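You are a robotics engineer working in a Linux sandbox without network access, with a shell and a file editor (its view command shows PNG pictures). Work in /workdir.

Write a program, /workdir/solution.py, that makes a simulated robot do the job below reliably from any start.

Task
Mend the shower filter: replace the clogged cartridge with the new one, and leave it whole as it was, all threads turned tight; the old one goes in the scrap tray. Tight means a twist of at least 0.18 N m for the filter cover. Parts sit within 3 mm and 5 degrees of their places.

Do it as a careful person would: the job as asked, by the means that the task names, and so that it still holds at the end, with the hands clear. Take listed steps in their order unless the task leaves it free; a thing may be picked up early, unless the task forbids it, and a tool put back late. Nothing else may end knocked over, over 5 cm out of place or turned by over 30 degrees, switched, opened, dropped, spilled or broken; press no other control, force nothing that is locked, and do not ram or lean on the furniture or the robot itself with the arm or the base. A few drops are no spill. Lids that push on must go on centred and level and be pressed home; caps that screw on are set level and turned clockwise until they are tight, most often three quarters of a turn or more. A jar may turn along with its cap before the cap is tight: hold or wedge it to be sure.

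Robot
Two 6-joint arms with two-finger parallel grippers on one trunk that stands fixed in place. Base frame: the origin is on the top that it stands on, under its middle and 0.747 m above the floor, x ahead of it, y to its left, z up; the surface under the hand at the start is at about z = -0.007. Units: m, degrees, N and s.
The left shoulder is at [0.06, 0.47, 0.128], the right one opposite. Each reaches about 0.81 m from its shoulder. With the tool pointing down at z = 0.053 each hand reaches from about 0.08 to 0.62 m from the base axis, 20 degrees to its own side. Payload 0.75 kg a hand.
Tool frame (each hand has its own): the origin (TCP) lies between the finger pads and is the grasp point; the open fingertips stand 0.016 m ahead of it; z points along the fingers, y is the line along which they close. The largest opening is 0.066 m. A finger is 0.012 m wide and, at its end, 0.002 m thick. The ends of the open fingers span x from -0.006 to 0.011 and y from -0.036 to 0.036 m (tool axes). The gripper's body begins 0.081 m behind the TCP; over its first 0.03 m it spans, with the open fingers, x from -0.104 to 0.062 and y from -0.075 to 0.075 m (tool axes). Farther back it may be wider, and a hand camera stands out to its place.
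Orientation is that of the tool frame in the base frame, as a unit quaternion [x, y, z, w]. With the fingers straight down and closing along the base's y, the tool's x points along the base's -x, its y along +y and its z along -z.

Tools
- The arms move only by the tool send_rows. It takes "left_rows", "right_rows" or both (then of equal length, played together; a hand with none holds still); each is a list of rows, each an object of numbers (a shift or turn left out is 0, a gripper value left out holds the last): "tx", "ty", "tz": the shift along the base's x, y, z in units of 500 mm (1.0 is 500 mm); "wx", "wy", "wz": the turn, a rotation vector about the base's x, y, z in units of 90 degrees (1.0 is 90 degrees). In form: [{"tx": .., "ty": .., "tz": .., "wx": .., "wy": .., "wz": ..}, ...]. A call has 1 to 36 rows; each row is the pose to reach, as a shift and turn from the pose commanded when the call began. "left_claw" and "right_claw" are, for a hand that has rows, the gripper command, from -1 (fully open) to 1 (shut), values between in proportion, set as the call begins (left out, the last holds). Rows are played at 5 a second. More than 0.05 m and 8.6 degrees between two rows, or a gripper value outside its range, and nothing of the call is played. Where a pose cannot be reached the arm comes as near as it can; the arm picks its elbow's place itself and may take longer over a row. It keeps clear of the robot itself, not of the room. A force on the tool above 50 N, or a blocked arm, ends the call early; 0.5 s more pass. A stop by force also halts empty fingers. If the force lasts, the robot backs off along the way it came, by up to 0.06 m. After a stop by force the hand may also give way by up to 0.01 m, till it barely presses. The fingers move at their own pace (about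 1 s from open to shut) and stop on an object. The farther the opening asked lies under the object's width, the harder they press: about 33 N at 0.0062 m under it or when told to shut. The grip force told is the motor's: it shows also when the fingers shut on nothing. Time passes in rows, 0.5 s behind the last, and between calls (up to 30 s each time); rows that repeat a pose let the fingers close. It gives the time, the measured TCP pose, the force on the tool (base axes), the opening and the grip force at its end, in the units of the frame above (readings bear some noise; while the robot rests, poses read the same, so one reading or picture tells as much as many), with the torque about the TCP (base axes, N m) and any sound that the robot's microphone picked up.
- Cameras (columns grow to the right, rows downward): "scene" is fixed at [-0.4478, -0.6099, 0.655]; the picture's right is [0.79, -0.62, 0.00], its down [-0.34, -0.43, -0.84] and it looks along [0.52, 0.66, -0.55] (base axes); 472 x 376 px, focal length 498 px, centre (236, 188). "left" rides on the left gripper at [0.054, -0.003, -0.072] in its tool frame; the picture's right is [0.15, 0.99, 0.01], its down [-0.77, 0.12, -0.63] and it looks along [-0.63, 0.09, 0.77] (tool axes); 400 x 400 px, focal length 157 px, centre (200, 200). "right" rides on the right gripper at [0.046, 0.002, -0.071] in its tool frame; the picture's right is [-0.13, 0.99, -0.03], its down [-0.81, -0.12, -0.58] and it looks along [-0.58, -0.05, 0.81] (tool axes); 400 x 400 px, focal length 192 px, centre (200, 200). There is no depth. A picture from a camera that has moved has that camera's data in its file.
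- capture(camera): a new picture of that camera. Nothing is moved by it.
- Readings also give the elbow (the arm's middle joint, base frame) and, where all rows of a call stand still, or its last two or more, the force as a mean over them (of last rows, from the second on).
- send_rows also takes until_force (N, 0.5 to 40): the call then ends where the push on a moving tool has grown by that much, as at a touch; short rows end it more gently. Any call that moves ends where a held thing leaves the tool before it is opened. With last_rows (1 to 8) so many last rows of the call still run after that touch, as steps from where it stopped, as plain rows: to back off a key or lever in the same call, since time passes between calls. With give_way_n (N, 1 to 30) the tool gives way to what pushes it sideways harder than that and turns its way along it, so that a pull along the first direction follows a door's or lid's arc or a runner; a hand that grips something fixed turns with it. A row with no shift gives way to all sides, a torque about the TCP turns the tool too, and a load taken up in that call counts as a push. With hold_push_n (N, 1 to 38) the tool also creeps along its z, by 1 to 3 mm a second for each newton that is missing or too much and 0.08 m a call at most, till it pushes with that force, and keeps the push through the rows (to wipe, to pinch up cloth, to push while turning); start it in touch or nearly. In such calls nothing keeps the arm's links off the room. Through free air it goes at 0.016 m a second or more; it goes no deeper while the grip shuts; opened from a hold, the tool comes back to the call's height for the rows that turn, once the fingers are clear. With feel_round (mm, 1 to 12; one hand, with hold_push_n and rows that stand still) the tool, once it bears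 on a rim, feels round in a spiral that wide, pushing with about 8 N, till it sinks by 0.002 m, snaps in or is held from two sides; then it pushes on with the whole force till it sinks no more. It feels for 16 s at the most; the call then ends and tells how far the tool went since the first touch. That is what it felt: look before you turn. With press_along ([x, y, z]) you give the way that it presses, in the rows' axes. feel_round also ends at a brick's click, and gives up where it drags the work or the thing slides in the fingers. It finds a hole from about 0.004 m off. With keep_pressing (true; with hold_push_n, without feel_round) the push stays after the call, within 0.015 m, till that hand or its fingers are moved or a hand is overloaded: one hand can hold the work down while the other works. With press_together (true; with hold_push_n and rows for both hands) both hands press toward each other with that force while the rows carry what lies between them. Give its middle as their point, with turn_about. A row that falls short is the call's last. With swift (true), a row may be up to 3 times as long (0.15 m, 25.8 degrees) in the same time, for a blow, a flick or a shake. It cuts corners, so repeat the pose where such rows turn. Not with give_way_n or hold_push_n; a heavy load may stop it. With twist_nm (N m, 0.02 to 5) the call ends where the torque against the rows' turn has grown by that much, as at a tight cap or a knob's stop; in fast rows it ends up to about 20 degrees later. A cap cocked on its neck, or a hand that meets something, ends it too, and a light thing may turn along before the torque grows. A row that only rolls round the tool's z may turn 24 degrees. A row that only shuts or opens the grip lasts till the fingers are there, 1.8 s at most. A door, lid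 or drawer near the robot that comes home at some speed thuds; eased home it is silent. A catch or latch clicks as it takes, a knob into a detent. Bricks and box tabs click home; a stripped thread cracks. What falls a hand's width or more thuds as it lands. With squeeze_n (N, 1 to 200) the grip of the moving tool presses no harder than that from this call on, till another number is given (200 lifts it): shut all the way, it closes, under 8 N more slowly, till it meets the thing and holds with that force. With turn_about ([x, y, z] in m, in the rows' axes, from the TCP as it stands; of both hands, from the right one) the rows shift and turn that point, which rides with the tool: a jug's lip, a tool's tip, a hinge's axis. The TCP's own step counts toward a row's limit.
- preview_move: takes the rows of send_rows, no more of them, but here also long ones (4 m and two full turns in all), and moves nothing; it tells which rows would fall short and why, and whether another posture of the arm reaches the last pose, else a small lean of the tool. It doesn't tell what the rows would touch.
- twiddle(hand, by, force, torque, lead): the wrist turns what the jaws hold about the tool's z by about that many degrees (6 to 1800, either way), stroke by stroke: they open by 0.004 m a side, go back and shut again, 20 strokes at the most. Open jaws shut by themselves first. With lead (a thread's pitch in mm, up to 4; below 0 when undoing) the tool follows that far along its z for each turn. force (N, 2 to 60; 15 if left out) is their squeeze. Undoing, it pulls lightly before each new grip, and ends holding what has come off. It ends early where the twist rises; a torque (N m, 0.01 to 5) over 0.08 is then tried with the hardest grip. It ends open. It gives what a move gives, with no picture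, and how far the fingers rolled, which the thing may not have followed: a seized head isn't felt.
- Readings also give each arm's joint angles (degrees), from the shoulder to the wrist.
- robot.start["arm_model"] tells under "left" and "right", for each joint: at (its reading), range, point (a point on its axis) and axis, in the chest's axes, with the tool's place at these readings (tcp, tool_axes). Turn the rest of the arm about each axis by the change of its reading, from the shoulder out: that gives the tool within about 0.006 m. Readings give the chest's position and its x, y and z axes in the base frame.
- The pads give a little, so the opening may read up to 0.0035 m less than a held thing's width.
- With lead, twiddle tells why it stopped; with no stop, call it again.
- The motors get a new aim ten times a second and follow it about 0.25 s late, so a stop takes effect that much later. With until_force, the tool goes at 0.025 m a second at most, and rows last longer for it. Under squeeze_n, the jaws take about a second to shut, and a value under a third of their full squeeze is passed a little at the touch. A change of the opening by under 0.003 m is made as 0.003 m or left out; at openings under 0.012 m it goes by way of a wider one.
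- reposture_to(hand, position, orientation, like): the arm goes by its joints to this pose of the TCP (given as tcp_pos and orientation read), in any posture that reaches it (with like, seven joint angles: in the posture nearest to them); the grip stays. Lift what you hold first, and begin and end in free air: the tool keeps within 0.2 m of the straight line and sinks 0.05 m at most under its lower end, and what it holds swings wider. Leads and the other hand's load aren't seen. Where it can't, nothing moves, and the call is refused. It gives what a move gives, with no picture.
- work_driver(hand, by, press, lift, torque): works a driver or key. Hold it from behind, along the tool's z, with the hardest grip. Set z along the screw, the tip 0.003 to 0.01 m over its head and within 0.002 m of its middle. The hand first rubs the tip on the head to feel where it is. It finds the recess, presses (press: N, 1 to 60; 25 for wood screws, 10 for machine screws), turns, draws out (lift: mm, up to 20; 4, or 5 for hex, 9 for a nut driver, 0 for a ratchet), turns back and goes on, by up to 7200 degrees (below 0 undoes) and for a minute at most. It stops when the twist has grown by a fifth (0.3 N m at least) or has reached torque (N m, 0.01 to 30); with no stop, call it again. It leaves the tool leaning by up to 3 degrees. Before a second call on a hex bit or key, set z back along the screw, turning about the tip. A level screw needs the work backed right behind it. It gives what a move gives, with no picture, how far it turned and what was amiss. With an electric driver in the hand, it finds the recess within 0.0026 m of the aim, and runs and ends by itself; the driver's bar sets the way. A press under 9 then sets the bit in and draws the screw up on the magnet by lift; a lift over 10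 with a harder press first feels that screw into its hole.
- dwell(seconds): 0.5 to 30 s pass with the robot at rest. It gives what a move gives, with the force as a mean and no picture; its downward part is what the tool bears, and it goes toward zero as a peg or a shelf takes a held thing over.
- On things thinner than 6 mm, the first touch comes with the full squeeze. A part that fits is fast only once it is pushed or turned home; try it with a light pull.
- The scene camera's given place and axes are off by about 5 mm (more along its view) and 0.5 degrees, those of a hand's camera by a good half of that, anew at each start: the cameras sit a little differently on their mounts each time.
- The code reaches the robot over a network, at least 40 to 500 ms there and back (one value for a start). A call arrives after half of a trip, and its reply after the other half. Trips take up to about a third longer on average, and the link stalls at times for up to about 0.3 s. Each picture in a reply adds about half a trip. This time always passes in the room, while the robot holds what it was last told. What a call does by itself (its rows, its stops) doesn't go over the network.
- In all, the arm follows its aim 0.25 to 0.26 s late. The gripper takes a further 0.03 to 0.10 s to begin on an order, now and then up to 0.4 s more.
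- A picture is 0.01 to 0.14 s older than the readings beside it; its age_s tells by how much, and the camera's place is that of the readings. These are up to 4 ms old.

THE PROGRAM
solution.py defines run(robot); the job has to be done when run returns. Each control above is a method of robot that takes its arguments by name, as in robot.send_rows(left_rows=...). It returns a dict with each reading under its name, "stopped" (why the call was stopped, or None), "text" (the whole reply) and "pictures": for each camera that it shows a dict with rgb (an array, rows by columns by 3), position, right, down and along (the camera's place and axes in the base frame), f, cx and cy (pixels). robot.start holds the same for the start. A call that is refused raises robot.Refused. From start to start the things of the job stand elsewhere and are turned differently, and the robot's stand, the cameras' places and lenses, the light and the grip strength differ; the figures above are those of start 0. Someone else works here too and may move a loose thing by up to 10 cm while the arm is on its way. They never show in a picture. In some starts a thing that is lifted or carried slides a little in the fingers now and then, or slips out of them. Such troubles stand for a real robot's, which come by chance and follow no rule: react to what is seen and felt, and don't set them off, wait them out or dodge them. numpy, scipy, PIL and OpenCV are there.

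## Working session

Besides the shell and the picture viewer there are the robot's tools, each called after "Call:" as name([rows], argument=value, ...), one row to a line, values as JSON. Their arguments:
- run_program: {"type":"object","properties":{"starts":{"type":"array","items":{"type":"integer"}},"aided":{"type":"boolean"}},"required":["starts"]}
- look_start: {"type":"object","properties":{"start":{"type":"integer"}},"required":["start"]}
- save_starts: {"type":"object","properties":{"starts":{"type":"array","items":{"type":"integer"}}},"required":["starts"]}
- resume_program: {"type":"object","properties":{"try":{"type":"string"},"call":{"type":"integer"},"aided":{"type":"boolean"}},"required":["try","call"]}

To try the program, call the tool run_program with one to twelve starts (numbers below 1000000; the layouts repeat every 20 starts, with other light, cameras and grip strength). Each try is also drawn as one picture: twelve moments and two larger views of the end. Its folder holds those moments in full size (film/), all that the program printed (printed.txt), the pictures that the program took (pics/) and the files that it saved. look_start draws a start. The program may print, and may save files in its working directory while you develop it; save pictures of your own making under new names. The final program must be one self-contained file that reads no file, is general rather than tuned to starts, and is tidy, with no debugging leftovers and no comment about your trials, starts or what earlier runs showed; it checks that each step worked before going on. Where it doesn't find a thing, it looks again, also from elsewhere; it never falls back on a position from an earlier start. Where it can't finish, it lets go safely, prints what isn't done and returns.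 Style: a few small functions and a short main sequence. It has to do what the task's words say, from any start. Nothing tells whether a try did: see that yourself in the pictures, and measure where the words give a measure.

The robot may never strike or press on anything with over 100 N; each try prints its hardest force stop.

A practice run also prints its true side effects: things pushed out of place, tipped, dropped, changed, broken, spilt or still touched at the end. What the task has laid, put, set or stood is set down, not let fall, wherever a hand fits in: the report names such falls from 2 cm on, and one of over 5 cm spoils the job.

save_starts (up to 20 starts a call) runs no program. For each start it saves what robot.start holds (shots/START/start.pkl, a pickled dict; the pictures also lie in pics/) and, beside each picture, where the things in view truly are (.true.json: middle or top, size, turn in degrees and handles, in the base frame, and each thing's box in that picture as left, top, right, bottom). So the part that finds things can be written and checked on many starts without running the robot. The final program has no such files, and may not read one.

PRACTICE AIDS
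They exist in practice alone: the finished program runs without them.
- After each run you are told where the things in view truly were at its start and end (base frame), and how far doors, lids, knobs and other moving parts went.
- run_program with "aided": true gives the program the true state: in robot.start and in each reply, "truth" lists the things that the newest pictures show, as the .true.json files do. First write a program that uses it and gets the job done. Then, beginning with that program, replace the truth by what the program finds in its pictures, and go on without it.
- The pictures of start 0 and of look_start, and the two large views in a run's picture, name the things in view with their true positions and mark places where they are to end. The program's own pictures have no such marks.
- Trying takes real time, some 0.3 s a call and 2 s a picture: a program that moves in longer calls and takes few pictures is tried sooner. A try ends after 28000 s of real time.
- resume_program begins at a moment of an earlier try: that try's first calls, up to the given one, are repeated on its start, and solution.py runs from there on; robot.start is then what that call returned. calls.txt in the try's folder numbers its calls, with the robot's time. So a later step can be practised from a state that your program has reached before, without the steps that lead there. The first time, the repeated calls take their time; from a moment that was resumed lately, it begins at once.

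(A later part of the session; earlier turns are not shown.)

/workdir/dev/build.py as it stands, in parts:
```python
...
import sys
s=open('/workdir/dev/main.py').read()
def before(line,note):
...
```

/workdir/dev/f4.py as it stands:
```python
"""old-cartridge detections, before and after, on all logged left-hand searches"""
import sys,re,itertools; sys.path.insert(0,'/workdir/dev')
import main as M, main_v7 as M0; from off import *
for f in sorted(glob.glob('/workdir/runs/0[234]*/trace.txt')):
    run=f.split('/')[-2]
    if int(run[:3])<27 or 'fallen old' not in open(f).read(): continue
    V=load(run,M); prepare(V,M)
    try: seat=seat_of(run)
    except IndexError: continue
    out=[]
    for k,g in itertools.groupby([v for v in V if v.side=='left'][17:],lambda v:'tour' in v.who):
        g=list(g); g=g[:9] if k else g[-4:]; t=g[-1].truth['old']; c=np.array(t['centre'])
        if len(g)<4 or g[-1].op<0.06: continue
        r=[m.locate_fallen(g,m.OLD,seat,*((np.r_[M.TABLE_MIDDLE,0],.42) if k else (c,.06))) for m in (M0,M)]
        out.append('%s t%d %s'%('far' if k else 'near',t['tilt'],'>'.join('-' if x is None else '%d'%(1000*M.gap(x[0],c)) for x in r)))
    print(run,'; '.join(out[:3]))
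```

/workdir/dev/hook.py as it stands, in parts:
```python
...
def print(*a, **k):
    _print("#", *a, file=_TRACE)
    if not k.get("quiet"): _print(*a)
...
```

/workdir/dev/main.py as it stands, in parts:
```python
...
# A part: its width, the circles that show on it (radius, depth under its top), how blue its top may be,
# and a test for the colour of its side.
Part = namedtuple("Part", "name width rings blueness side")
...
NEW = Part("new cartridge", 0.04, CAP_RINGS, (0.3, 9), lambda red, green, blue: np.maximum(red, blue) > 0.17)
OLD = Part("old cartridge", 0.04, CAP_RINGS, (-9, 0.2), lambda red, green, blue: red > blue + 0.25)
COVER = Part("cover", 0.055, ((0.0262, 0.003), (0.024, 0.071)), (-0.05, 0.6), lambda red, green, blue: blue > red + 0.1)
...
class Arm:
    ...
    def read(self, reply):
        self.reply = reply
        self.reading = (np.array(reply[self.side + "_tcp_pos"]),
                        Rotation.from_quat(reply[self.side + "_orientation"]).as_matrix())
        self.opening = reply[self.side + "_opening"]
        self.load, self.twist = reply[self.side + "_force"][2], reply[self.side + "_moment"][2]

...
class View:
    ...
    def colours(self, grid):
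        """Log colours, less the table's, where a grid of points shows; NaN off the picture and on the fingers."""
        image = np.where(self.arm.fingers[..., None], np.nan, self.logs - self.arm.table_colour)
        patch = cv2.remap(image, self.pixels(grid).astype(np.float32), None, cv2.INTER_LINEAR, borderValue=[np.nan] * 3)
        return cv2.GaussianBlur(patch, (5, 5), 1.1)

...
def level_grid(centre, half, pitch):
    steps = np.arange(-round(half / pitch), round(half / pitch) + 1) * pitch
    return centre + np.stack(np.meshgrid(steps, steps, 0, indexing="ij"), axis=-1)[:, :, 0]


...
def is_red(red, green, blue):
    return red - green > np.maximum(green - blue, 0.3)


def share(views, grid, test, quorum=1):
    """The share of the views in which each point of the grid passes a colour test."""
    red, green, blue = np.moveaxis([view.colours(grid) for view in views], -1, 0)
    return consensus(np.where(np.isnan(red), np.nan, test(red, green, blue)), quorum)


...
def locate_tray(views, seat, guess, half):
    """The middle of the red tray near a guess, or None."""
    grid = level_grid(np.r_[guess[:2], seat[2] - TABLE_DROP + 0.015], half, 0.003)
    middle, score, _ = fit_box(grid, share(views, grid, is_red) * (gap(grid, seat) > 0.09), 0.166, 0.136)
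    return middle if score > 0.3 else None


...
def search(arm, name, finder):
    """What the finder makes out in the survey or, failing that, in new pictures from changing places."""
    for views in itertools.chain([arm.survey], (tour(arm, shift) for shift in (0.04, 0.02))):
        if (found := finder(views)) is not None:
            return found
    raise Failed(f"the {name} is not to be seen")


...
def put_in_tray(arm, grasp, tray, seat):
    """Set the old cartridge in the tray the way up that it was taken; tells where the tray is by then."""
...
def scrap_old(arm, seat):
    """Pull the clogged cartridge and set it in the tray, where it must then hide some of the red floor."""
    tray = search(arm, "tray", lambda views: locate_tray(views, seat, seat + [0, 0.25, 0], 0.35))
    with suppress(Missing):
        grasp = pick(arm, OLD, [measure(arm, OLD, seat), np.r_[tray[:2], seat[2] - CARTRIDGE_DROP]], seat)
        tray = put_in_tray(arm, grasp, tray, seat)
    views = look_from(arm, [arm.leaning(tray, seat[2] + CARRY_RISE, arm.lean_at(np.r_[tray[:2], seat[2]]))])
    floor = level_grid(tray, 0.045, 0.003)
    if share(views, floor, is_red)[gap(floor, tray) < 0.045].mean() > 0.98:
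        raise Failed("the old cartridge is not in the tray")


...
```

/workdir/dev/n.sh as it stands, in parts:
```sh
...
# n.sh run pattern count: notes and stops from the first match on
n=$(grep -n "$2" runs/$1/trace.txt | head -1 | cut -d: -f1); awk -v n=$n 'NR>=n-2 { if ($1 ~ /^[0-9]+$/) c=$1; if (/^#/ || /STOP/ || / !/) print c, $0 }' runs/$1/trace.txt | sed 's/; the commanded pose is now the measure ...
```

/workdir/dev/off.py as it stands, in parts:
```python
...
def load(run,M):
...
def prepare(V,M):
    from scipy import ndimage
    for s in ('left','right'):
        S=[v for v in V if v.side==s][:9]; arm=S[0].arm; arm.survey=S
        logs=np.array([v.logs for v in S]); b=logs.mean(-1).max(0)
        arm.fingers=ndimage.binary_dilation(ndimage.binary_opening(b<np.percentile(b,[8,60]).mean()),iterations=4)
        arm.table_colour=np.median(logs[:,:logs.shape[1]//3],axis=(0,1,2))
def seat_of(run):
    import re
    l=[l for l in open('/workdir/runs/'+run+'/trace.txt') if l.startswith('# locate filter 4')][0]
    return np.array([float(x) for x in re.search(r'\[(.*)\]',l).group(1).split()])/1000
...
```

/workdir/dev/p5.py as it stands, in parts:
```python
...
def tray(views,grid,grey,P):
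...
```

Call:
run_program(starts=[120,122,124,127,129,132], aided=true)

```text
start 120: the program ran to its end; ended at 495 s after 309 calls; force stops 0; side effects: sf spent was dropped, not set down; picture: runs/053_start120/film.png
truly, at the start (base frame, m): new cartridge middle [0.019, -0.307, 0.046], turned 38.0 degrees; filter cover middle [0.1, -0.052, 0.1], turned 127.0 degrees; clogged cartridge middle [0.1, -0.052, 0.089], turned -91.0 degrees; leaflet middle [0.391, 0.072, 0.121], turned -109.0 degrees; cross handle middle [0.193, -0.467, 0.002], turned -17.0 degrees; scrap tray middle [0.148, 0.252, 0.01], turned -92.0 degrees; tape measure middle [0.489, -0.614, 0.029], turned -130.0 degrees
truly, at the end (base frame, m): new cartridge middle [0.019, -0.307, 0.046], turned 38.0 degrees; filter cover middle [0.32, -0.244, 0.043], turned 142.0 degrees; clogged cartridge middle [0.13, 0.217, 0.019], turned -31.0 degrees; scrap top [0.132, 0.232, -0.003], turned -96.0 degrees; cross handle middle [0.193, -0.467, 0.002], turned -17.0 degrees; scrap tray middle [0.132, 0.232, 0.01], turned -96.0 degrees; leaflet middle [0.391, 0.072, 0.121], turned -109.0 degrees
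Trying again: the old cartridge slipped out of the fingers.
Done: the new cartridge is in, the cover is tight and the old cartridge is in the tray.

start 122: the program ran to its end; ended at 479 s after 225 calls; force stops 0; side effects: sf spent was dropped, not set down; picture: runs/053_start122/film.png
truly, at the start (base frame, m): new cartridge middle [0.114, -0.236, 0.051], turned -32.0 degrees; filter cover middle [0.187, -0.073, 0.101], turned 29.0 degrees; clogged cartridge middle [0.187, -0.073, 0.092], turned -77.0 degrees; scrap top [0.167, 0.228, 0.004], turned -65.0 degrees; leaflet middle [0.486, -0.126, 0.124], turned -83.0 degrees; cross handle middle [0.389, -0.41, 0.009], turned 47.0 degrees; scrap tray middle [0.167, 0.228, 0.016], turned -65.0 degrees
truly, at the end (base frame, m): new cartridge middle [0.114, -0.236, 0.051], turned -32.0 degrees; filter cover middle [0.298, -0.294, 0.047], turned 66.0 degrees; clogged cartridge middle [0.167, 0.228, 0.055], turned -58.0 degrees; scrap top [0.167, 0.228, 0.004], turned -65.0 degrees; scrap tray middle [0.167, 0.228, 0.016], turned -65.0 degrees; cross handle middle [0.389, -0.41, 0.009], turned 47.0 degrees; leaflet middle [0.486, -0.126, 0.124], turned -83.0 degrees
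Trying again: the old cartridge slipped out of the fingers.
Done: the new cartridge is in, the cover is tight and the old cartridge is in the tray.

start 124: the program ran to its end; ended at 461 s after 231 calls; force stops 0; side effects: none; picture: runs/053_start124/film.png
truly, at the start (base frame, m): new cartridge middle [0.095, -0.181, 0.043], turned 101.0 degrees; filter cover middle [0.171, -0.039, 0.091], turned 114.0 degrees; clogged cartridge middle [0.171, -0.039, 0.081], turned -59.0 degrees; scrap top [0.076, 0.233, -0.001], turned -57.0 degrees; leaflet middle [0.404, 0.151, 0.137], turned -60.0 degrees; cross handle middle [0.489, -0.237, 0.004], turned 16.0 degrees; scrap tray middle [0.076, 0.233, 0.011], turned -57.0 degrees
truly, at the end (base frame, m): new cartridge middle [0.095, -0.181, 0.043], turned 101.0 degrees; filter cover middle [0.36, -0.258, 0.04], turned 50.0 degrees; clogged cartridge middle [0.074, 0.233, 0.047], turned -63.0 degrees; scrap top [0.076, 0.232, -0.001], turned -57.0 degrees; leaflet middle [0.404, 0.151, 0.137], turned -60.0 degrees; scrap tray middle [0.076, 0.232, 0.011], turned -57.0 degrees; cross handle middle [0.489, -0.237, 0.004], turned 16.0 degrees
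Trying again: the old cartridge slipped out of the fingers.
Done: the new cartridge is in, the cover is tight and the old cartridge is in the tray.

start 127: the program ran to its end; ended at 450 s after 227 calls; force stops 0; side effects: none; picture: runs/053_start127/film.png
truly, at the start (base frame, m): new cartridge middle [0.241, -0.241, 0.046], turned -113.0 degrees; filter cover middle [0.204, -0.088, 0.096], turned 85.0 degrees; clogged cartridge middle [0.204, -0.088, 0.086], turned -97.0 degrees; scrap top [0.315, 0.187, 0.0], turned -100.0 degrees; leaflet middle [0.434, -0.195, 0.136], turned -94.0 degrees; scrap tray middle [0.315, 0.187, 0.012], turned -100.0 degrees; cross handle middle [0.271, -0.482, 0.005], turned -8.0 degrees
truly, at the end (base frame, m): new cartridge middle [0.241, -0.241, 0.046], turned -113.0 degrees; filter cover middle [0.073, -0.208, 0.042], turned 166.0 degrees; clogged cartridge middle [0.317, 0.189, 0.05], turned -57.0 degrees; scrap top [0.316, 0.187, 0.0], turned -100.0 degrees; cross handle middle [0.271, -0.482, 0.005], turned -8.0 degrees; leaflet middle [0.434, -0.195, 0.136], turned -94.0 degrees; scrap tray middle [0.316, 0.187, 0.012], turned -100.0 degrees
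Trying again: the old cartridge slipped out of the fingers.
Done: the new cartridge is in, the cover is tight and the old cartridge is in the tray.

start 129: the program ran to its end; ended at 511 s after 301 calls; force stops 0; side effects: sf scrap was pushed out of place; sf spent was dropped, not set down; picture: runs/053_start129/film.png
truly, at the start (base frame, m): new cartridge middle [0.158, -0.275, 0.048], turned -62.0 degrees; filter cover middle [0.175, -0.02, 0.099], turned -91.0 degrees; clogged cartridge middle [0.175, -0.02, 0.09], turned -91.0 degrees; scrap top [0.25, 0.261, 0.0], turned -84.0 degrees; leaflet middle [0.415, -0.118, 0.127], turned -93.0 degrees; scrap tray middle [0.25, 0.261, 0.012], turned -84.0 degrees; cross handle middle [0.369, -0.429, 0.004], turned 56.0 degrees
truly, at the end (base frame, m): new cartridge middle [0.158, -0.275, 0.048], turned -62.0 degrees; filter cover middle [0.079, -0.198, 0.044], turned -104.0 degrees; clogged cartridge middle [0.211, 0.325, 0.02], turned 44.0 degrees; scrap top [0.218, 0.303, 0.0], turned -85.0 degrees; scrap tray middle [0.218, 0.303, 0.012], turned -85.0 degrees; cross handle middle [0.369, -0.429, 0.004], turned 56.0 degrees; leaflet middle [0.415, -0.118, 0.127], turned -93.0 degrees; tape measure middle [0.475, -0.57, 0.026], turned -76.0 degrees
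Trying again: the old cartridge slipped out of the fingers.
Done: the new cartridge is in, the cover is tight and the old cartridge is in the tray.

start 132: the program ran to its end; ended at 390 s after 229 calls; force stops 0; side effects: none; picture: runs/053_start132/film.png
truly, at the start (base frame, m): new cartridge middle [0.166, -0.185, 0.042], turned -25.0 degrees; filter cover middle [0.177, -0.056, 0.093], turned -23.0 degrees; clogged cartridge middle [0.177, -0.056, 0.083], turned -87.0 degrees; scrap top [0.236, 0.236, -0.004], turned -90.0 degrees; leaflet middle [0.393, -0.132, 0.114], turned -78.0 degrees; scrap tray middle [0.236, 0.236, 0.008], turned -90.0 degrees; cross handle middle [0.379, -0.459, 0.0], turned -53.0 degrees
truly, at the end (base frame, m): new cartridge middle [0.166, -0.185, 0.042], turned -25.0 degrees; filter cover middle [0.239, -0.267, 0.039], turned 42.0 degrees; clogged cartridge middle [0.235, 0.229, 0.047], turned -57.0 degrees; scrap top [0.237, 0.235, -0.004], turned -90.0 degrees; scrap tray middle [0.237, 0.235, 0.008], turned -90.0 degrees; cross handle middle [0.379, -0.459, 0.0], turned -53.0 degrees; leaflet middle [0.393, -0.132, 0.114], turned -78.0 degrees
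Trying again: the old cartridge slipped out of the fingers.
Done: the new cartridge is in, the cover is tight and the old cartridge is in the tray.
```

```bash
cd /workdir && cp dev/main_v7.py solution.py; f() { n=$(grep -n "Trying again" runs/$1/trace.txt | head -1 | cut -d: -f1); awk -v n=$n 'NR>=n-7' runs/$1/trace.txt | grep "$2" | sed 's/ err([^)]*)//; s/ Mz[^ ]*//; s/ [0-9]*s l / /; s/ [a-z_/]*\/\([a-z_]*\/[a-z_]*\) / \1 /; s/  */ /g; s/\/probe//; s/ cartridge//; s/ cov([^)]*)//; s/ new([^)]*)//' | cut -c1-125; }; echo 122; f 053_start122 "old(\|release" | (head -5; tail -7); echo 129; f 053_start129 "old(\|tray(\|fallen old" | head -12; echo 120; f 053_start120 "old(\|tray(\|fallen old" | head -9
```

```text
122
142 settle at(177.1,229.8,253.3 r-0) F(0,-1,2) op39.6 old(171,234,231 y-60 t24)
143 l look_past/look_from look old(172,235,231 y-60 t24)
144 put_in_tray at(177.5,229.1,254.5 r-15) F(2,-8,4) op39.6 old(168,225,230 y-50 t0)
145 put at(178.1,229.3,208.4 r-15) F(2,-7,3) op39.6 old(173,222,185 y-50 t17)
146 release at(178.3,228.7,208.2 r-15) F(2,-5,4) op39.6 old(173,221,185 y-50 t17)
129
153 settle at(255.4,260.2,255.5 r-0) F(1,-0,0) op40.7 old(257,264,236 y-137 t19)
154 l look_past/look_from look old(257,265,236 y-136 t19)
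155 put_in_tray at(256.0,261.1,256.2 r-75) F(2,-2,-4) op40.7 old(252,260,233 y-59 t0)
156 put at(256.6,260.3,188.1 r-75) F(0,0,2) op40.7 old(253,259,164 y-58 t0)
157 release at(256.4,260.8,188.0 r-75) F(0,-1,-4) op40.7 old(253,260,164 y-58 t0)
158 put/release at(256.4,260.8,188.0 r-75) F(2,-3,-2) op65.8 old(197,323,21 y42 t90) tray(203,300,12 y-86 t0) !heard: thud
# fallen old 4 0.06 [163.5 263. 25.7] 95 0.80
# fallen old 9 0.42 [164. 262. 25.7] 95 0.83
# fallen old 4 0.06 [164. 264. 25.7] 95 0.82
240 lower at(164.5,262.5,15.8 r22) F(-2,-0,14) op65.6 old(197,322,21 y42 t90) tray(203,299,12 y-86 t0)
241 lower at(164.6,262.3,15.7 r22) F(-1,-1,20) op65.6 old(197,321,21 y42 t90) tray(204,299,12 y-86 t0)
242 take_fallen at(163.1,264.9,16.7 r22) F(3,-5,-4) op65.8 old(197,322,21 y42 t90) tray(203,300,12 y-87 t0)
120
152 settle at(145.3,254.2,254.3 r-0) F(1,-1,2) op41.0 old(154,253,232 y-72 t20)
153 l look_past/look_from look old(155,253,232 y-72 t20)
154 put_in_tray at(146.2,254.8,254.9 r-5) F(2,-6,4) op41.0 old(149,250,231 y-69 t0)
155 put at(151.9,258.1,186.4 r-5) F(-0,-0,3) op41.0 old(155,253,163 y-67 t0)
157 put/release at(152.8,258.3,185.9 r-5) F(1,-1,-2) op66.0 old(116,208,33 y-40 t72) tray(146,242,10 y-91 t0) !heard: thud
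# fallen old 4 0.06 [109. 241. 24.] 145 0.57
189 lower at(108.2,243.0,56.2 r-43) F(1,-0,5) op66.0 old(117,208,33 y-40 t72) tray(146,241,10 y-90 t0)
190 lower at(107.9,243.4,51.1 r-43) F(0,-1,4) op66.0 old(120,209,33 y-33 t73) tray(147,240,10 y-90 t0)
191 lower at(107.6,241.0,48.2 r-43) F(1,-1,4) op66.0 old(120,208,32 y-29 t73) tray(149,239,10 y-89 t0)
```

```bash
cd /workdir && grep "old(\|release" runs/053_start122/trace.txt | tail -9 | sed 's/ err([^)]*)//; s/ Mz[^ ]*//; s/ [0-9]*s l / /; s/ [a-z_/]*\/\([a-z_]*\/[a-z_]*\) / \1 /; s/\/probe//; s/ cov([^)]*)//; s/ new([^)]*)//' | cut -c1-110
cat > dev/f5.py <<'E'
"""hue angle atan2(g-b, r-g) of the tray and of the old cartridge's side"""
import sys,re,warnings; sys.path.insert(0,'/workdir/dev'); warnings.simplefilter('ignore')
import main as M; from off import *
out=[]
for f in sorted(glob.glob('/workdir/runs/03[67]*/trace.txt')+glob.glob('/workdir/runs/049*/trace.txt'),key=lambda f:int(f.split('/')[-2][9:])%20):
    run=f.split('/')[-2]; V=load(run,M); prepare(V,M); seat=seat_of(run); Lf=[v for v in V if v.side=='left']; arm=Lf[0].arm
    hue=lambda c:np.degrees(np.arctan2(c[...,1]-c[...,2],c[...,0]-c[...,1]))[c[...,0]>c[...,2]+.25]
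    t=M.locate_tray(arm.survey,seat,seat+[0,.25,0],.35); g=M.level_grid(t,.09,.003)
    ht=hue(np.array([v.colours(g) for v in arm.survey])); 
    v=Lf[-1]; c=np.array(v.truth['old']['centre'])-np.array(v.truth['tray']['centre'])+t
    ho=hue(v.colours(M.level_grid(c-[0,0,.01],.008,.002)))
    out.append('%d:%.0f/%.0f'%(int(run[9:])%20,np.percentile(ht,85),np.median(ho)))
print(' '.join(out))
E
python3 dev/f5.py
```

```text
204 lower at(178.3,229.1,77.8 r-90) F(2,-2,17) op39.5 old(168,228,55 y-58 t0)
206 release at(177.6,229.7,77.9 r-90) F(-2,1,-2) op39.5 old(167,228,55 y-58 t0)
207 put_in_tray/release at(177.4,229.5,77.9 r-90) F(1,-2,0) op65.5
211 release at(177.9,229.6,257.3 r-0) F(-1,1,-1) op65.5
212 let_go/release at(177.9,229.5,257.3 r-0) F(-0,2,-1) op65.5
216 464s r release at(233.1,-369.7,328.8 r0) F(-0,1,1) op65.6
217 465s r let_go/release at(233.1,-369.7,328.8 r0) F(0,2,1) op65.6
221 472s r release at(232.4,-370.5,328.1 r-0) F(2,1,4) op65.6
222 473s r let_go/release at(232.4,-370.5,328.1 r-0) F(2,-0,4) op65.6
0:12/nan 0:25/68 1:10/72 1:26/58 2:12/71 3:7/76 3:8/65 3:38/78 4:16/61 5:29/74 5:6/65 6:12/79 6:36/80 7:-1/60 8:25/73 8:9/64 9:-4/60 10:6/75 10:39/70 11:31/73 11:4/3 12:24/70 13:31/56 14:29/71 14:3/71 15:10/76 16:-2/70 16:18/52 16:0/63 17:14/79 17:24/59 18:11/68 19:29/71 19:12/67
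```

```bash
cd /workdir && for s in 122 124 127 132; do python3 - $s <<'E'
import sys,re
L=open('/workdir/runs/053_start%s/trace.txt'%sys.argv[1]).read().split('\n')
i=next(k for k,l in enumerate(L) if 'Trying again' in l)
o=lambda ls:[m.group(1) for l in ls if (m:=re.search(r'old\(([^)]*)\)',l))]
print(sys.argv[1],o(L[:i])[-2:],o(L[i:])[:2],o(L)[-1],[l.split()[0]+l[l.index('!'):][:14] for l in L[i-3:] if '!' in l])
E
done
python3 - <<'E'
p='dev/main.py'
s=open(p).read()
def sub(a,b):
    global s
    assert s.count(a)==1,a; s=s.replace(a,b)
sub('''(-9, 0.2), lambda red, green, blue: red > blue + 0.25)''','''(-9, 0.2), lambda *colour: brownness(*colour))''')
sub('''def share(views''','''def brownness(red, green, blue):
    """Warm colours count in full unless they are as red as the tray."""
    return (red > blue + 0.25) * np.where(is_red(red, green, blue), 0.72, 1)


def share(views''')
open(p,'w').write(s)
E
sed -i "s#0\[234\]#0[2345]#" dev/f4.py; python3 dev/f4.py 2>&1 | tail -20
```

```text
122 ['173,221,185 y-50 t17', '180,215,55 y-56 t0'] ['180,214,177 y-56 t0', '179,214,232 y-57 t0'] 167,228,55 y-58 t0 ['147!heard: thud']
124 ['77,232,163 y-68 t0', '76,232,47 y-62 t1'] ['76,232,47 y-62 t0', '76,232,168 y-63 t0'] 74,233,47 y-63 t0 ['160!heard: thud']
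127 ['322,182,157 y-55 t18', '337,159,50 y-57 t0'] ['338,158,171 y-57 t0', '338,158,223 y-57 t0'] 317,189,50 y-57 t0 ['148!heard: thud']
132 ['250,232,136 y-59 t28', '262,226,47 y-54 t0'] ['262,225,47 y-54 t0', '262,227,168 y-54 t1'] 235,229,47 y-57 t0 ['150!heard: thud']
027_start20 near t90 ->-
027_start45 near t27 ->-
027_start47 near t63 39>6
028_start20 near t90 ->-; far t90 ->-
028_start45 near t90 ->-; far t90 17>15; near t90 34>-
028_start47 near t69 ->-; far t69 ->7
035_start76 near t90 21>21; far t90 31>31; near t90 21>21
035_start82 near t90 20>24; far t90 19>49; near t90 20>20
036_start96 near t0 ->-; far t0 42>-; near t0 ->-
053_start120 near t72 ->-; far t73 ->-; near t90 ->-
053_start129 near t90 ->-; far t90 69>-; near t90 ->41
```

```bash
cd /workdir && python3 - <<'E'
p='dev/main.py'
s=open(p).read()
def sub(a,b):
    global s
    assert s.count(a)==1,a; s=s.replace(a,b)
sub('''(-9, 0.2), lambda *colour: brownness(*colour))''','''(-9, 0.2),
           lambda red, green, blue: (red > blue + 0.25) * np.where(is_red(red, green, blue), 0.72, 1))''')
sub('''def brownness(red, green, blue):
    """Warm colours count in full unless they are as red as the tray."""
    return (red > blue + 0.25) * np.where(is_red(red, green, blue), 0.72, 1)


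''','')
sub("# and a test for the colour of its side.","# and a test of how well a colour fits its side.")
sub('''    with suppress(Missing):
''','''    try:
''')
sub('''        tray = put_in_tray(arm, grasp, tray, seat)
''','''        tray = put_in_tray(arm, grasp, tray, seat)
    except Missing:
        print("The old cartridge could not be taken and set down; looking whether it has fallen into the tray.")
''')
open(p,'w').write(s)
E
awk 'length>120' dev/main.py | wc -l; cp dev/main.py solution.py; cp dev/main.py dev/main_v8.py; python3 -c "import solution"; rm -rf __pycache__; wc -l solution.py
```

```text
0
862 solution.py
```

Call:
run_program(starts=[71228,5329,640030,18831,9432,37733,2834,510035,66236,4137,90938,13539], aided=false)

```text
start 71228: the program ran to its end; ended at 567 s after 329 calls; force stops 0; side effects: none; picture: runs/054_start71228/film.png
truly, at the start (base frame, m): new cartridge middle [0.124, -0.153, 0.045], turned -7.0 degrees; filter cover middle [0.184, -0.126, 0.093], turned -81.0 degrees; clogged cartridge middle [0.184, -0.126, 0.084], turned -81.0 degrees; scrap top [0.196, 0.178, 0.0], turned -93.0 degrees; scrap tray middle [0.196, 0.178, 0.012], turned -93.0 degrees; leaflet middle [0.5, -0.158, 0.133], turned -84.0 degrees; cross handle middle [0.464, -0.466, 0.005], turned 52.0 degrees
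truly, at the end (base frame, m): new cartridge middle [0.185, -0.126, 0.084], turned 164.0 degrees; filter cover middle [0.184, -0.126, 0.093], turned 9.0 degrees; clogged cartridge middle [0.2, 0.181, 0.049], turned -42.0 degrees; scrap top [0.196, 0.177, 0.0], turned -93.0 degrees; scrap tray middle [0.196, 0.177, 0.012], turned -93.0 degrees; cross handle middle [0.464, -0.466, 0.005], turned 52.0 degrees; leaflet middle [0.5, -0.158, 0.133], turned -84.0 degrees
Done: the new cartridge is in, the cover is tight and the old cartridge is in the tray.

start 5329: the program ran to its end; ended at 658 s after 325 calls; force stops 0; side effects: none; picture: runs/054_start5329/film.png
truly, at the start (base frame, m): new cartridge middle [0.158, -0.275, 0.048], turned -62.0 degrees; filter cover middle [0.175, -0.02, 0.099], turned -91.0 degrees; clogged cartridge middle [0.175, -0.02, 0.09], turned -91.0 degrees; scrap top [0.25, 0.261, 0.0], turned -84.0 degrees; leaflet middle [0.415, -0.118, 0.127], turned -93.0 degrees; scrap tray middle [0.25, 0.261, 0.012], turned -84.0 degrees; cross handle middle [0.37, -0.429, 0.004], turned 56.0 degrees; tape measure middle [0.476, -0.57, 0.026], turned -76.0 degrees
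truly, at the end (base frame, m): new cartridge middle [0.175, -0.019, 0.09], turned -141.0 degrees; filter cover middle [0.175, -0.02, 0.099], turned -10.0 degrees; clogged cartridge middle [0.25, 0.261, 0.052], turned -62.0 degrees; scrap top [0.25, 0.261, 0.0], turned -84.0 degrees; scrap tray middle [0.25, 0.261, 0.012], turned -84.0 degrees; cross handle middle [0.37, -0.429, 0.004], turned 56.0 degrees; leaflet middle [0.415, -0.118, 0.127], turned -93.0 degrees; tape measure middle [0.476, -0.57, 0.026], turned -76.0 degrees
Done: the new cartridge is in, the cover is tight and the old cartridge is in the tray.

start 640030: the program ran to its end; ended at 599 s after 327 calls; force stops 0; side effects: none; picture: runs/054_start640030/film.png
truly, at the start (base frame, m): new cartridge middle [0.144, -0.184, 0.041], turned 28.0 degrees; filter cover middle [0.114, -0.077, 0.089], turned -42.0 degrees; clogged cartridge middle [0.114, -0.077, 0.08], turned -97.0 degrees; scrap top [0.203, 0.218, -0.004], turned -94.0 degrees; leaflet middle [0.333, -0.147, 0.126], turned -99.0 degrees; scrap tray middle [0.203, 0.218, 0.009], turned -94.0 degrees; cross handle middle [0.219, -0.559, 0.001], turned -60.0 degrees
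truly, at the end (base frame, m): new cartridge middle [0.114, -0.077, 0.08], turned -158.0 degrees; filter cover middle [0.114, -0.077, 0.088], turned 83.0 degrees; clogged cartridge middle [0.2, 0.22, 0.045], turned -62.0 degrees; scrap top [0.203, 0.218, -0.004], turned -94.0 degrees; leaflet middle [0.333, -0.147, 0.126], turned -99.0 degrees; scrap tray middle [0.203, 0.218, 0.009], turned -94.0 degrees; cross handle middle [0.219, -0.559, 0.001], turned -60.0 degrees
Done: the new cartridge is in, the cover is tight and the old cartridge is in the tray.

start 18831: the program ran to its end; ended at 563 s after 310 calls; force stops 0; side effects: none; picture: runs/054_start18831/film.png
truly, at the start (base frame, m): new cartridge middle [0.159, -0.178, 0.043], turned -171.0 degrees; filter cover middle [0.303, -0.099, 0.09], turned 93.0 degrees; clogged cartridge middle [0.303, -0.099, 0.081], turned -94.0 degrees; scrap top [0.391, 0.162, 0.0], turned -103.0 degrees; scrap tray middle [0.391, 0.162, 0.011], turned -103.0 degrees; cross handle middle [0.368, -0.519, 0.005], turned -59.0 degrees; leaflet middle [0.619, -0.147, 0.134], turned -99.0 degrees
truly, at the end (base frame, m): new cartridge middle [0.304, -0.1, 0.081], turned 38.0 degrees; filter cover middle [0.303, -0.099, 0.089], turned -175.0 degrees; clogged cartridge middle [0.393, 0.161, 0.047], turned -44.0 degrees; scrap top [0.391, 0.162, 0.0], turned -103.0 degrees; cross handle middle [0.368, -0.519, 0.005], turned -59.0 degrees; scrap tray middle [0.391, 0.162, 0.011], turned -103.0 degrees
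Done: the new cartridge is in, the cover is tight and the old cartridge is in the tray.

start 9432: the program ran to its end; ended at 522 s after 309 calls; force stops 0; side effects: none; picture: runs/054_start9432/film.png
truly, at the start (base frame, m): new cartridge middle [0.166, -0.185, 0.042], turned -25.0 degrees; filter cover middle [0.177, -0.056, 0.093], turned -23.0 degrees; clogged cartridge middle [0.177, -0.056, 0.083], turned -87.0 degrees; scrap top [0.236, 0.236, -0.004], turned -90.0 degrees; leaflet middle [0.393, -0.132, 0.114], turned -78.0 degrees; scrap tray middle [0.236, 0.236, 0.008], turned -90.0 degrees; cross handle middle [0.379, -0.459, 0.0], turned -53.0 degrees
truly, at the end (base frame, m): new cartridge middle [0.177, -0.056, 0.083], turned -36.0 degrees; filter cover middle [0.177, -0.056, 0.092], turned -43.0 degrees; clogged cartridge middle [0.243, 0.234, 0.047], turned -55.0 degrees; scrap top [0.236, 0.236, -0.004], turned -90.0 degrees; scrap tray middle [0.236, 0.236, 0.008], turned -90.0 degrees; cross handle middle [0.379, -0.459, 0.0], turned -53.0 degrees; leaflet middle [0.393, -0.132, 0.114], turned -78.0 degrees
Done: the new cartridge is in, the cover is tight and the old cartridge is in the tray.

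start 37733: the program ran to its end; ended at 739 s after 327 calls; force stops 0; side effects: none; picture: runs/054_start37733/film.png
truly, at the start (base frame, m): new cartridge middle [0.174, -0.028, 0.048], turned -15.0 degrees; filter cover middle [0.108, -0.077, 0.098], turned -84.0 degrees; clogged cartridge middle [0.108, -0.077, 0.089], turned -84.0 degrees; scrap top [0.127, 0.216, 0.001], turned -86.0 degrees; leaflet middle [0.394, -0.118, 0.138], turned -87.0 degrees; scrap tray middle [0.127, 0.216, 0.012], turned -86.0 degrees; cross handle middle [0.338, -0.508, 0.006], turned -19.0 degrees
truly, at the end (base frame, m): new cartridge middle [0.108, -0.078, 0.089], turned -127.0 degrees; filter cover middle [0.108, -0.077, 0.098], turned -3.0 degrees; clogged cartridge middle [0.127, 0.212, 0.052], turned -66.0 degrees; scrap top [0.127, 0.216, 0.001], turned -86.0 degrees; cross handle middle [0.338, -0.508, 0.006], turned -19.0 degrees; scrap tray middle [0.127, 0.216, 0.012], turned -86.0 degrees; leaflet middle [0.394, -0.118, 0.138], turned -87.0 degrees; tape measure middle [0.483, -0.559, 0.031], turned -142.0 degrees
Done: the new cartridge is in, the cover is tight and the old cartridge is in the tray.

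start 2834: the program ran to its end; ended at 715 s after 325 calls; force stops 0; side effects: none; picture: runs/054_start2834/film.png
truly, at the start (base frame, m): new cartridge middle [0.323, -0.209, 0.039], turned -47.0 degrees; filter cover middle [0.175, -0.022, 0.084], turned -95.0 degrees; clogged cartridge middle [0.175, -0.022, 0.076], turned -95.0 degrees; scrap top [0.279, 0.247, -0.003], turned -90.0 degrees; leaflet middle [0.507, 0.084, 0.129], turned -94.0 degrees; scrap tray middle [0.279, 0.247, 0.01], turned -90.0 degrees; cross handle middle [0.284, -0.369, 0.002], turned -31.0 degrees
truly, at the end (base frame, m): new cartridge middle [0.175, -0.021, 0.076], turned -61.0 degrees; filter cover middle [0.175, -0.022, 0.084], turned 50.0 degrees; clogged cartridge middle [0.283, 0.248, 0.043], turned -63.0 degrees; scrap top [0.279, 0.247, -0.003], turned -90.0 degrees; cross handle middle [0.284, -0.369, 0.002], turned -31.0 degrees; scrap tray middle [0.279, 0.247, 0.01], turned -90.0 degrees; tape measure middle [0.468, -0.56, 0.024], turned -63.0 degrees
Done: the new cartridge is in, the cover is tight and the old cartridge is in the tray.

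start 510035: the program ran to its end; ended at 624 s after 338 calls; force stops 0; side effects: none; picture: runs/054_start510035/film.png
truly, at the start (base frame, m): new cartridge middle [0.103, -0.263, 0.04], turned 28.0 degrees; filter cover middle [0.162, -0.04, 0.088], turned -87.0 degrees; clogged cartridge middle [0.162, -0.04, 0.079], turned -87.0 degrees; scrap top [0.195, 0.272, -0.005], turned -103.0 degrees; leaflet middle [0.471, 0.086, 0.125], turned -79.0 degrees; scrap tray middle [0.195, 0.272, 0.007], turned -103.0 degrees; cross handle middle [0.275, -0.433, 0.0], turned 16.0 degrees
truly, at the end (base frame, m): new cartridge middle [0.162, -0.039, 0.079], turned -80.0 degrees; filter cover middle [0.162, -0.04, 0.088], turned 119.0 degrees; clogged cartridge middle [0.196, 0.273, 0.044], turned -63.0 degrees; scrap top [0.195, 0.272, -0.005], turned -103.0 degrees; cross handle middle [0.275, -0.433, 0.0], turned 16.0 degrees; scrap tray middle [0.195, 0.272, 0.007], turned -103.0 degrees; leaflet middle [0.471, 0.086, 0.125], turned -79.0 degrees
Done: the new cartridge is in, the cover is tight and the old cartridge is in the tray.

start 66236: the program ran to its end; ended at 656 s after 309 calls; force stops 0; side effects: none; picture: runs/054_start66236/film.png
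truly, at the start (base frame, m): new cartridge middle [0.288, -0.201, 0.044], turned -17.0 degrees; filter cover middle [0.176, -0.211, 0.09], turned -14.0 degrees; clogged cartridge middle [0.176, -0.211, 0.081], turned -102.0 degrees; scrap top [0.312, 0.051, 0.001], turned -87.0 degrees; leaflet middle [0.461, -0.343, 0.137], turned -94.0 degrees; cross handle middle [0.27, -0.644, 0.006], turned 6.0 degrees
truly, at the end (base frame, m): new cartridge middle [0.177, -0.211, 0.081], turned -138.0 degrees; filter cover middle [0.176, -0.211, 0.09], turned -85.0 degrees; clogged cartridge middle [0.311, 0.055, 0.048], turned -36.0 degrees; scrap top [0.312, 0.051, 0.001], turned -87.0 degrees; leaflet middle [0.461, -0.343, 0.137], turned -94.0 degrees; cross handle middle [0.27, -0.644, 0.006], turned 6.0 degrees
Done: the new cartridge is in, the cover is tight and the old cartridge is in the tray.

start 4137: the program ran to its end; ended at 673 s after 315 calls; force stops 0; side effects: none; picture: runs/054_start4137/film.png
truly, at the start (base frame, m): new cartridge middle [0.267, -0.168, 0.042], turned 5.0 degrees; filter cover middle [0.151, -0.135, 0.092], turned -78.0 degrees; clogged cartridge middle [0.151, -0.135, 0.083], turned -78.0 degrees; scrap top [0.13, 0.18, -0.005], turned -71.0 degrees; cross handle middle [0.411, -0.493, 0.0], turned -4.0 degrees; leaflet middle [0.435, -0.19, 0.123], turned -81.0 degrees; scrap tray middle [0.13, 0.18, 0.007], turned -71.0 degrees
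truly, at the end (base frame, m): new cartridge middle [0.151, -0.136, 0.083], turned -111.0 degrees; filter cover middle [0.151, -0.135, 0.092], turned 26.0 degrees; clogged cartridge middle [0.13, 0.178, 0.046], turned -48.0 degrees; scrap top [0.13, 0.18, -0.005], turned -71.0 degrees; leaflet middle [0.435, -0.19, 0.123], turned -81.0 degrees; cross handle middle [0.411, -0.493, 0.0], turned -4.0 degrees; scrap tray middle [0.13, 0.18, 0.007], turned -71.0 degrees
Done: the new cartridge is in, the cover is tight and the old cartridge is in the tray.

start 90938: the program ran to its end; ended at 682 s after 360 calls; force stops 0; side effects: none; picture: runs/054_start90938/film.png
truly, at the start (base frame, m): new cartridge middle [0.061, -0.287, 0.046], turned -92.0 degrees; filter cover middle [0.095, -0.117, 0.094], turned 25.0 degrees; clogged cartridge middle [0.095, -0.117, 0.085], turned -88.0 degrees; scrap top [0.156, 0.173, 0.001], turned -90.0 degrees; leaflet middle [0.327, -0.193, 0.136], turned -101.0 degrees; cross handle middle [0.287, -0.499, 0.006], turned -22.0 degrees; tape measure middle [0.488, -0.615, 0.029], turned -99.0 degrees
truly, at the end (base frame, m): new cartridge middle [0.095, -0.117, 0.085], turned 128.0 degrees; filter cover middle [0.095, -0.117, 0.093], turned 173.0 degrees; clogged cartridge middle [0.16, 0.168, 0.05], turned -53.0 degrees; scrap top [0.156, 0.173, 0.001], turned -90.0 degrees; leaflet middle [0.327, -0.193, 0.136], turned -101.0 degrees; cross handle middle [0.287, -0.499, 0.006], turned -22.0 degrees; scrap tray middle [0.156, 0.173, 0.012], turned -90.0 degrees
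Done: the new cartridge is in, the cover is tight and the old cartridge is in the tray.

start 13539: the program ran to its end; ended at 641 s after 344 calls; force stops 0; side effects: none; picture: runs/054_start13539/film.png
truly, at the start (base frame, m): new cartridge middle [-0.001, -0.187, 0.04], turned -84.0 degrees; filter cover middle [0.112, -0.117, 0.085], turned -90.0 degrees; clogged cartridge middle [0.112, -0.117, 0.077], turned -90.0 degrees; scrap top [0.176, 0.17, -0.002], turned -84.0 degrees; leaflet middle [0.316, -0.243, 0.134], turned -90.0 degrees; cross handle middle [0.296, -0.519, 0.003], turned 11.0 degrees
truly, at the end (base frame, m): new cartridge middle [0.112, -0.117, 0.077], turned 134.0 degrees; filter cover middle [0.112, -0.117, 0.085], turned 136.0 degrees; clogged cartridge middle [0.174, 0.167, 0.044], turned -54.0 degrees; scrap top [0.176, 0.17, -0.002], turned -84.0 degrees; leaflet middle [0.316, -0.243, 0.134], turned -90.0 degrees; cross handle middle [0.296, -0.519, 0.003], turned 11.0 degrees; scrap tray middle [0.176, 0.17, 0.01], turned -84.0 degrees
Done: the new cartridge is in, the cover is tight and the old cartridge is in the tray.
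```

Call:
run_program(starts=[25340,8141,730042,6243,19544,3645,480046,57747], aided=false)

```text
start 25340: the program ran to its end; ended at 560 s after 325 calls; force stops 0; side effects: none; picture: runs/055_start25340/film.png
truly, at the start (base frame, m): new cartridge middle [0.019, -0.307, 0.046], turned 38.0 degrees; filter cover middle [0.1, -0.052, 0.1], turned 127.0 degrees; clogged cartridge middle [0.1, -0.052, 0.089], turned -91.0 degrees; scrap top [0.148, 0.252, -0.003], turned -92.0 degrees; leaflet middle [0.391, 0.072, 0.121], turned -109.0 degrees; scrap tray middle [0.148, 0.252, 0.01], turned -92.0 degrees; cross handle middle [0.193, -0.467, 0.002], turned -17.0 degrees
truly, at the end (base frame, m): new cartridge middle [0.1, -0.053, 0.089], turned -43.0 degrees; filter cover middle [0.1, -0.052, 0.098], turned -6.0 degrees; clogged cartridge middle [0.15, 0.251, 0.05], turned -68.0 degrees; scrap top [0.148, 0.252, -0.003], turned -92.0 degrees; cross handle middle [0.193, -0.467, 0.002], turned -17.0 degrees; scrap tray middle [0.148, 0.252, 0.01], turned -92.0 degrees; leaflet middle [0.391, 0.072, 0.121], turned -109.0 degrees
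Done: the new cartridge is in, the cover is tight and the old cartridge is in the tray.

start 8141: the program ran to its end; ended at 614 s after 311 calls; force stops 0; side effects: none; picture: runs/055_start8141/film.png
truly, at the start (base frame, m): new cartridge middle [0.169, -0.316, 0.052], turned -59.0 degrees; filter cover middle [0.149, -0.089, 0.106], turned 10.0 degrees; clogged cartridge middle [0.149, -0.089, 0.096], turned -92.0 degrees; scrap top [0.227, 0.209, 0.002], turned -86.0 degrees; leaflet middle [0.432, -0.1, 0.136], turned -95.0 degrees; cross handle middle [0.29, -0.434, 0.008], turned -19.0 degrees; scrap tray middle [0.227, 0.209, 0.014], turned -86.0 degrees
truly, at the end (base frame, m): new cartridge middle [0.149, -0.09, 0.096], turned -96.0 degrees; filter cover middle [0.149, -0.089, 0.105], turned -60.0 degrees; clogged cartridge middle [0.228, 0.214, 0.056], turned -53.0 degrees; scrap top [0.227, 0.209, 0.002], turned -86.0 degrees; cross handle middle [0.29, -0.434, 0.008], turned -19.0 degrees; scrap tray middle [0.227, 0.209, 0.014], turned -86.0 degrees; leaflet middle [0.432, -0.1, 0.136], turned -95.0 degrees
Done: the new cartridge is in, the cover is tight and the old cartridge is in the tray.

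start 730042: the program ran to its end; ended at 588 s after 317 calls; force stops 0; side effects: none; picture: runs/055_start730042/film.png
truly, at the start (base frame, m): new cartridge middle [0.114, -0.236, 0.051], turned -32.0 degrees; filter cover middle [0.187, -0.073, 0.101], turned 29.0 degrees; clogged cartridge middle [0.187, -0.073, 0.092], turned -77.0 degrees; scrap top [0.167, 0.228, 0.004], turned -65.0 degrees; cross handle middle [0.389, -0.41, 0.009], turned 47.0 degrees; leaflet middle [0.486, -0.126, 0.124], turned -83.0 degrees; scrap tray middle [0.167, 0.228, 0.016], turned -65.0 degrees; tape measure middle [0.644, -0.599, 0.034], turned -143.0 degrees
truly, at the end (base frame, m): new cartridge middle [0.187, -0.073, 0.092], turned -153.0 degrees; filter cover middle [0.187, -0.073, 0.1], turned -103.0 degrees; clogged cartridge middle [0.172, 0.23, 0.055], turned -50.0 degrees; scrap top [0.167, 0.228, 0.004], turned -65.0 degrees; scrap tray middle [0.167, 0.228, 0.016], turned -65.0 degrees; cross handle middle [0.389, -0.41, 0.009], turned 47.0 degrees; leaflet middle [0.486, -0.126, 0.124], turned -83.0 degrees
Done: the new cartridge is in, the cover is tight and the old cartridge is in the tray.

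start 6243: the program ran to its end; ended at 669 s after 334 calls; force stops 0; side effects: none; picture: runs/055_start6243/film.png
truly, at the start (base frame, m): new cartridge middle [0.175, -0.088, 0.048], turned 49.0 degrees; filter cover middle [0.093, -0.153, 0.1], turned -98.0 degrees; clogged cartridge middle [0.093, -0.153, 0.091], turned -98.0 degrees; scrap top [0.202, 0.115, -0.002], turned -107.0 degrees; cross handle middle [0.237, -0.541, 0.003], turned -19.0 degrees; leaflet middle [0.376, -0.163, 0.134], turned -91.0 degrees; tape measure middle [0.333, -0.701, 0.026], turned -64.0 degrees
truly, at the end (base frame, m): new cartridge middle [0.093, -0.153, 0.091], turned 1.0 degrees; filter cover middle [0.093, -0.153, 0.1], turned -23.0 degrees; clogged cartridge middle [0.204, 0.112, 0.052], turned -48.0 degrees; scrap top [0.202, 0.115, -0.002], turned -107.0 degrees; leaflet middle [0.376, -0.163, 0.134], turned -91.0 degrees; cross handle middle [0.237, -0.541, 0.003], turned -19.0 degrees; scrap tray middle [0.202, 0.115, 0.011], turned -107.0 degrees
Done: the new cartridge is in, the cover is tight and the old cartridge is in the tray.

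start 19544: the program ran to its end; ended at 603 s after 323 calls; force stops 0; side effects: none; picture: runs/055_start19544/film.png
truly, at the start (base frame, m): new cartridge middle [0.095, -0.181, 0.043], turned 101.0 degrees; filter cover middle [0.171, -0.039, 0.091], turned 114.0 degrees; clogged cartridge middle [0.171, -0.039, 0.081], turned -59.0 degrees; scrap top [0.076, 0.233, -0.001], turned -57.0 degrees; leaflet middle [0.404, 0.151, 0.137], turned -60.0 degrees; cross handle middle [0.489, -0.237, 0.004], turned 16.0 degrees; scrap tray middle [0.076, 0.233, 0.011], turned -57.0 degrees
truly, at the end (base frame, m): new cartridge middle [0.171, -0.038, 0.081], turned -25.0 degrees; filter cover middle [0.171, -0.039, 0.089], turned 176.0 degrees; clogged cartridge middle [0.077, 0.226, 0.047], turned -66.0 degrees; scrap top [0.076, 0.233, -0.001], turned -57.0 degrees; leaflet middle [0.404, 0.151, 0.137], turned -60.0 degrees; scrap tray middle [0.076, 0.233, 0.011], turned -57.0 degrees; cross handle middle [0.489, -0.237, 0.004], turned 16.0 degrees
Done: the new cartridge is in, the cover is tight and the old cartridge is in the tray.

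start 3645: the program ran to its end; ended at 550 s after 322 calls; force stops 0; side effects: none; picture: runs/055_start3645/film.png
truly, at the start (base frame, m): new cartridge middle [0.293, -0.252, 0.044], turned 79.0 degrees; filter cover middle [0.345, -0.09, 0.095], turned -18.0 degrees; clogged cartridge middle [0.345, -0.09, 0.085], turned -88.0 degrees; scrap top [0.385, 0.21, -0.004], turned -82.0 degrees; scrap tray middle [0.385, 0.21, 0.008], turned -82.0 degrees; leaflet middle [0.618, -0.157, 0.119], turned -99.0 degrees; cross handle middle [0.549, -0.437, 0.0], turned -40.0 degrees
truly, at the end (base frame, m): new cartridge middle [0.345, -0.09, 0.086], turned 45.0 degrees; filter cover middle [0.345, -0.09, 0.095], turned -90.0 degrees; clogged cartridge middle [0.388, 0.209, 0.048], turned -34.0 degrees; scrap top [0.385, 0.21, -0.004], turned -82.0 degrees; scrap tray middle [0.385, 0.21, 0.008], turned -82.0 degrees
Done: the new cartridge is in, the cover is tight and the old cartridge is in the tray.

start 480046: the program ran to its end; ended at 607 s after 327 calls; force stops 0; side effects: none; picture: runs/055_start480046/film.png
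truly, at the start (base frame, m): new cartridge middle [0.301, -0.184, 0.043], turned -56.0 degrees; filter cover middle [0.221, -0.1, 0.091], turned 31.0 degrees; clogged cartridge middle [0.221, -0.1, 0.082], turned -57.0 degrees; scrap top [0.101, 0.188, -0.002], turned -47.0 degrees; leaflet middle [0.402, 0.145, 0.125], turned -58.0 degrees; scrap tray middle [0.101, 0.188, 0.011], turned -47.0 degrees; cross handle middle [0.504, -0.372, 0.003], turned -1.0 degrees
truly, at the end (base frame, m): new cartridge middle [0.222, -0.1, 0.083], turned -114.0 degrees; filter cover middle [0.221, -0.1, 0.09], turned 74.0 degrees; clogged cartridge middle [0.1, 0.185, 0.047], turned -45.0 degrees; scrap top [0.101, 0.188, -0.002], turned -47.0 degrees; leaflet middle [0.402, 0.145, 0.125], turned -58.0 degrees; scrap tray middle [0.101, 0.188, 0.011], turned -47.0 degrees; cross handle middle [0.504, -0.372, 0.003], turned -1.0 degrees
Done: the new cartridge is in, the cover is tight and the old cartridge is in the tray.

start 57747: the program ran to its end; ended at 690 s after 303 calls; force stops 0; side effects: none; picture: runs/055_start57747/film.png
truly, at the start (base frame, m): new cartridge middle [0.241, -0.241, 0.046], turned -113.0 degrees; filter cover middle [0.204, -0.088, 0.096], turned 85.0 degrees; clogged cartridge middle [0.204, -0.088, 0.086], turned -97.0 degrees; scrap top [0.315, 0.187, 0.0], turned -100.0 degrees; scrap tray middle [0.315, 0.187, 0.012], turned -100.0 degrees; leaflet middle [0.434, -0.195, 0.136], turned -94.0 degrees; cross handle middle [0.271, -0.482, 0.005], turned -8.0 degrees
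truly, at the end (base frame, m): new cartridge middle [0.204, -0.088, 0.086], turned 159.0 degrees; filter cover middle [0.204, -0.088, 0.095], turned -126.0 degrees; clogged cartridge middle [0.318, 0.186, 0.05], turned -55.0 degrees; scrap top [0.315, 0.187, 0.0], turned -100.0 degrees; cross handle middle [0.271, -0.482, 0.005], turned -8.0 degrees; leaflet middle [0.434, -0.195, 0.136], turned -94.0 degrees; scrap tray middle [0.315, 0.187, 0.012], turned -100.0 degrees
Done: the new cartridge is in, the cover is tight and the old cartridge is in the tray.
```

```bash
cd /workdir && cmp solution.py dev/main_v8.py && cmp solution.py runs/054_start13539/solution.py && echo same; grep -c "truth\|open(\|pickle" solution.py
```

```text
same
0
```

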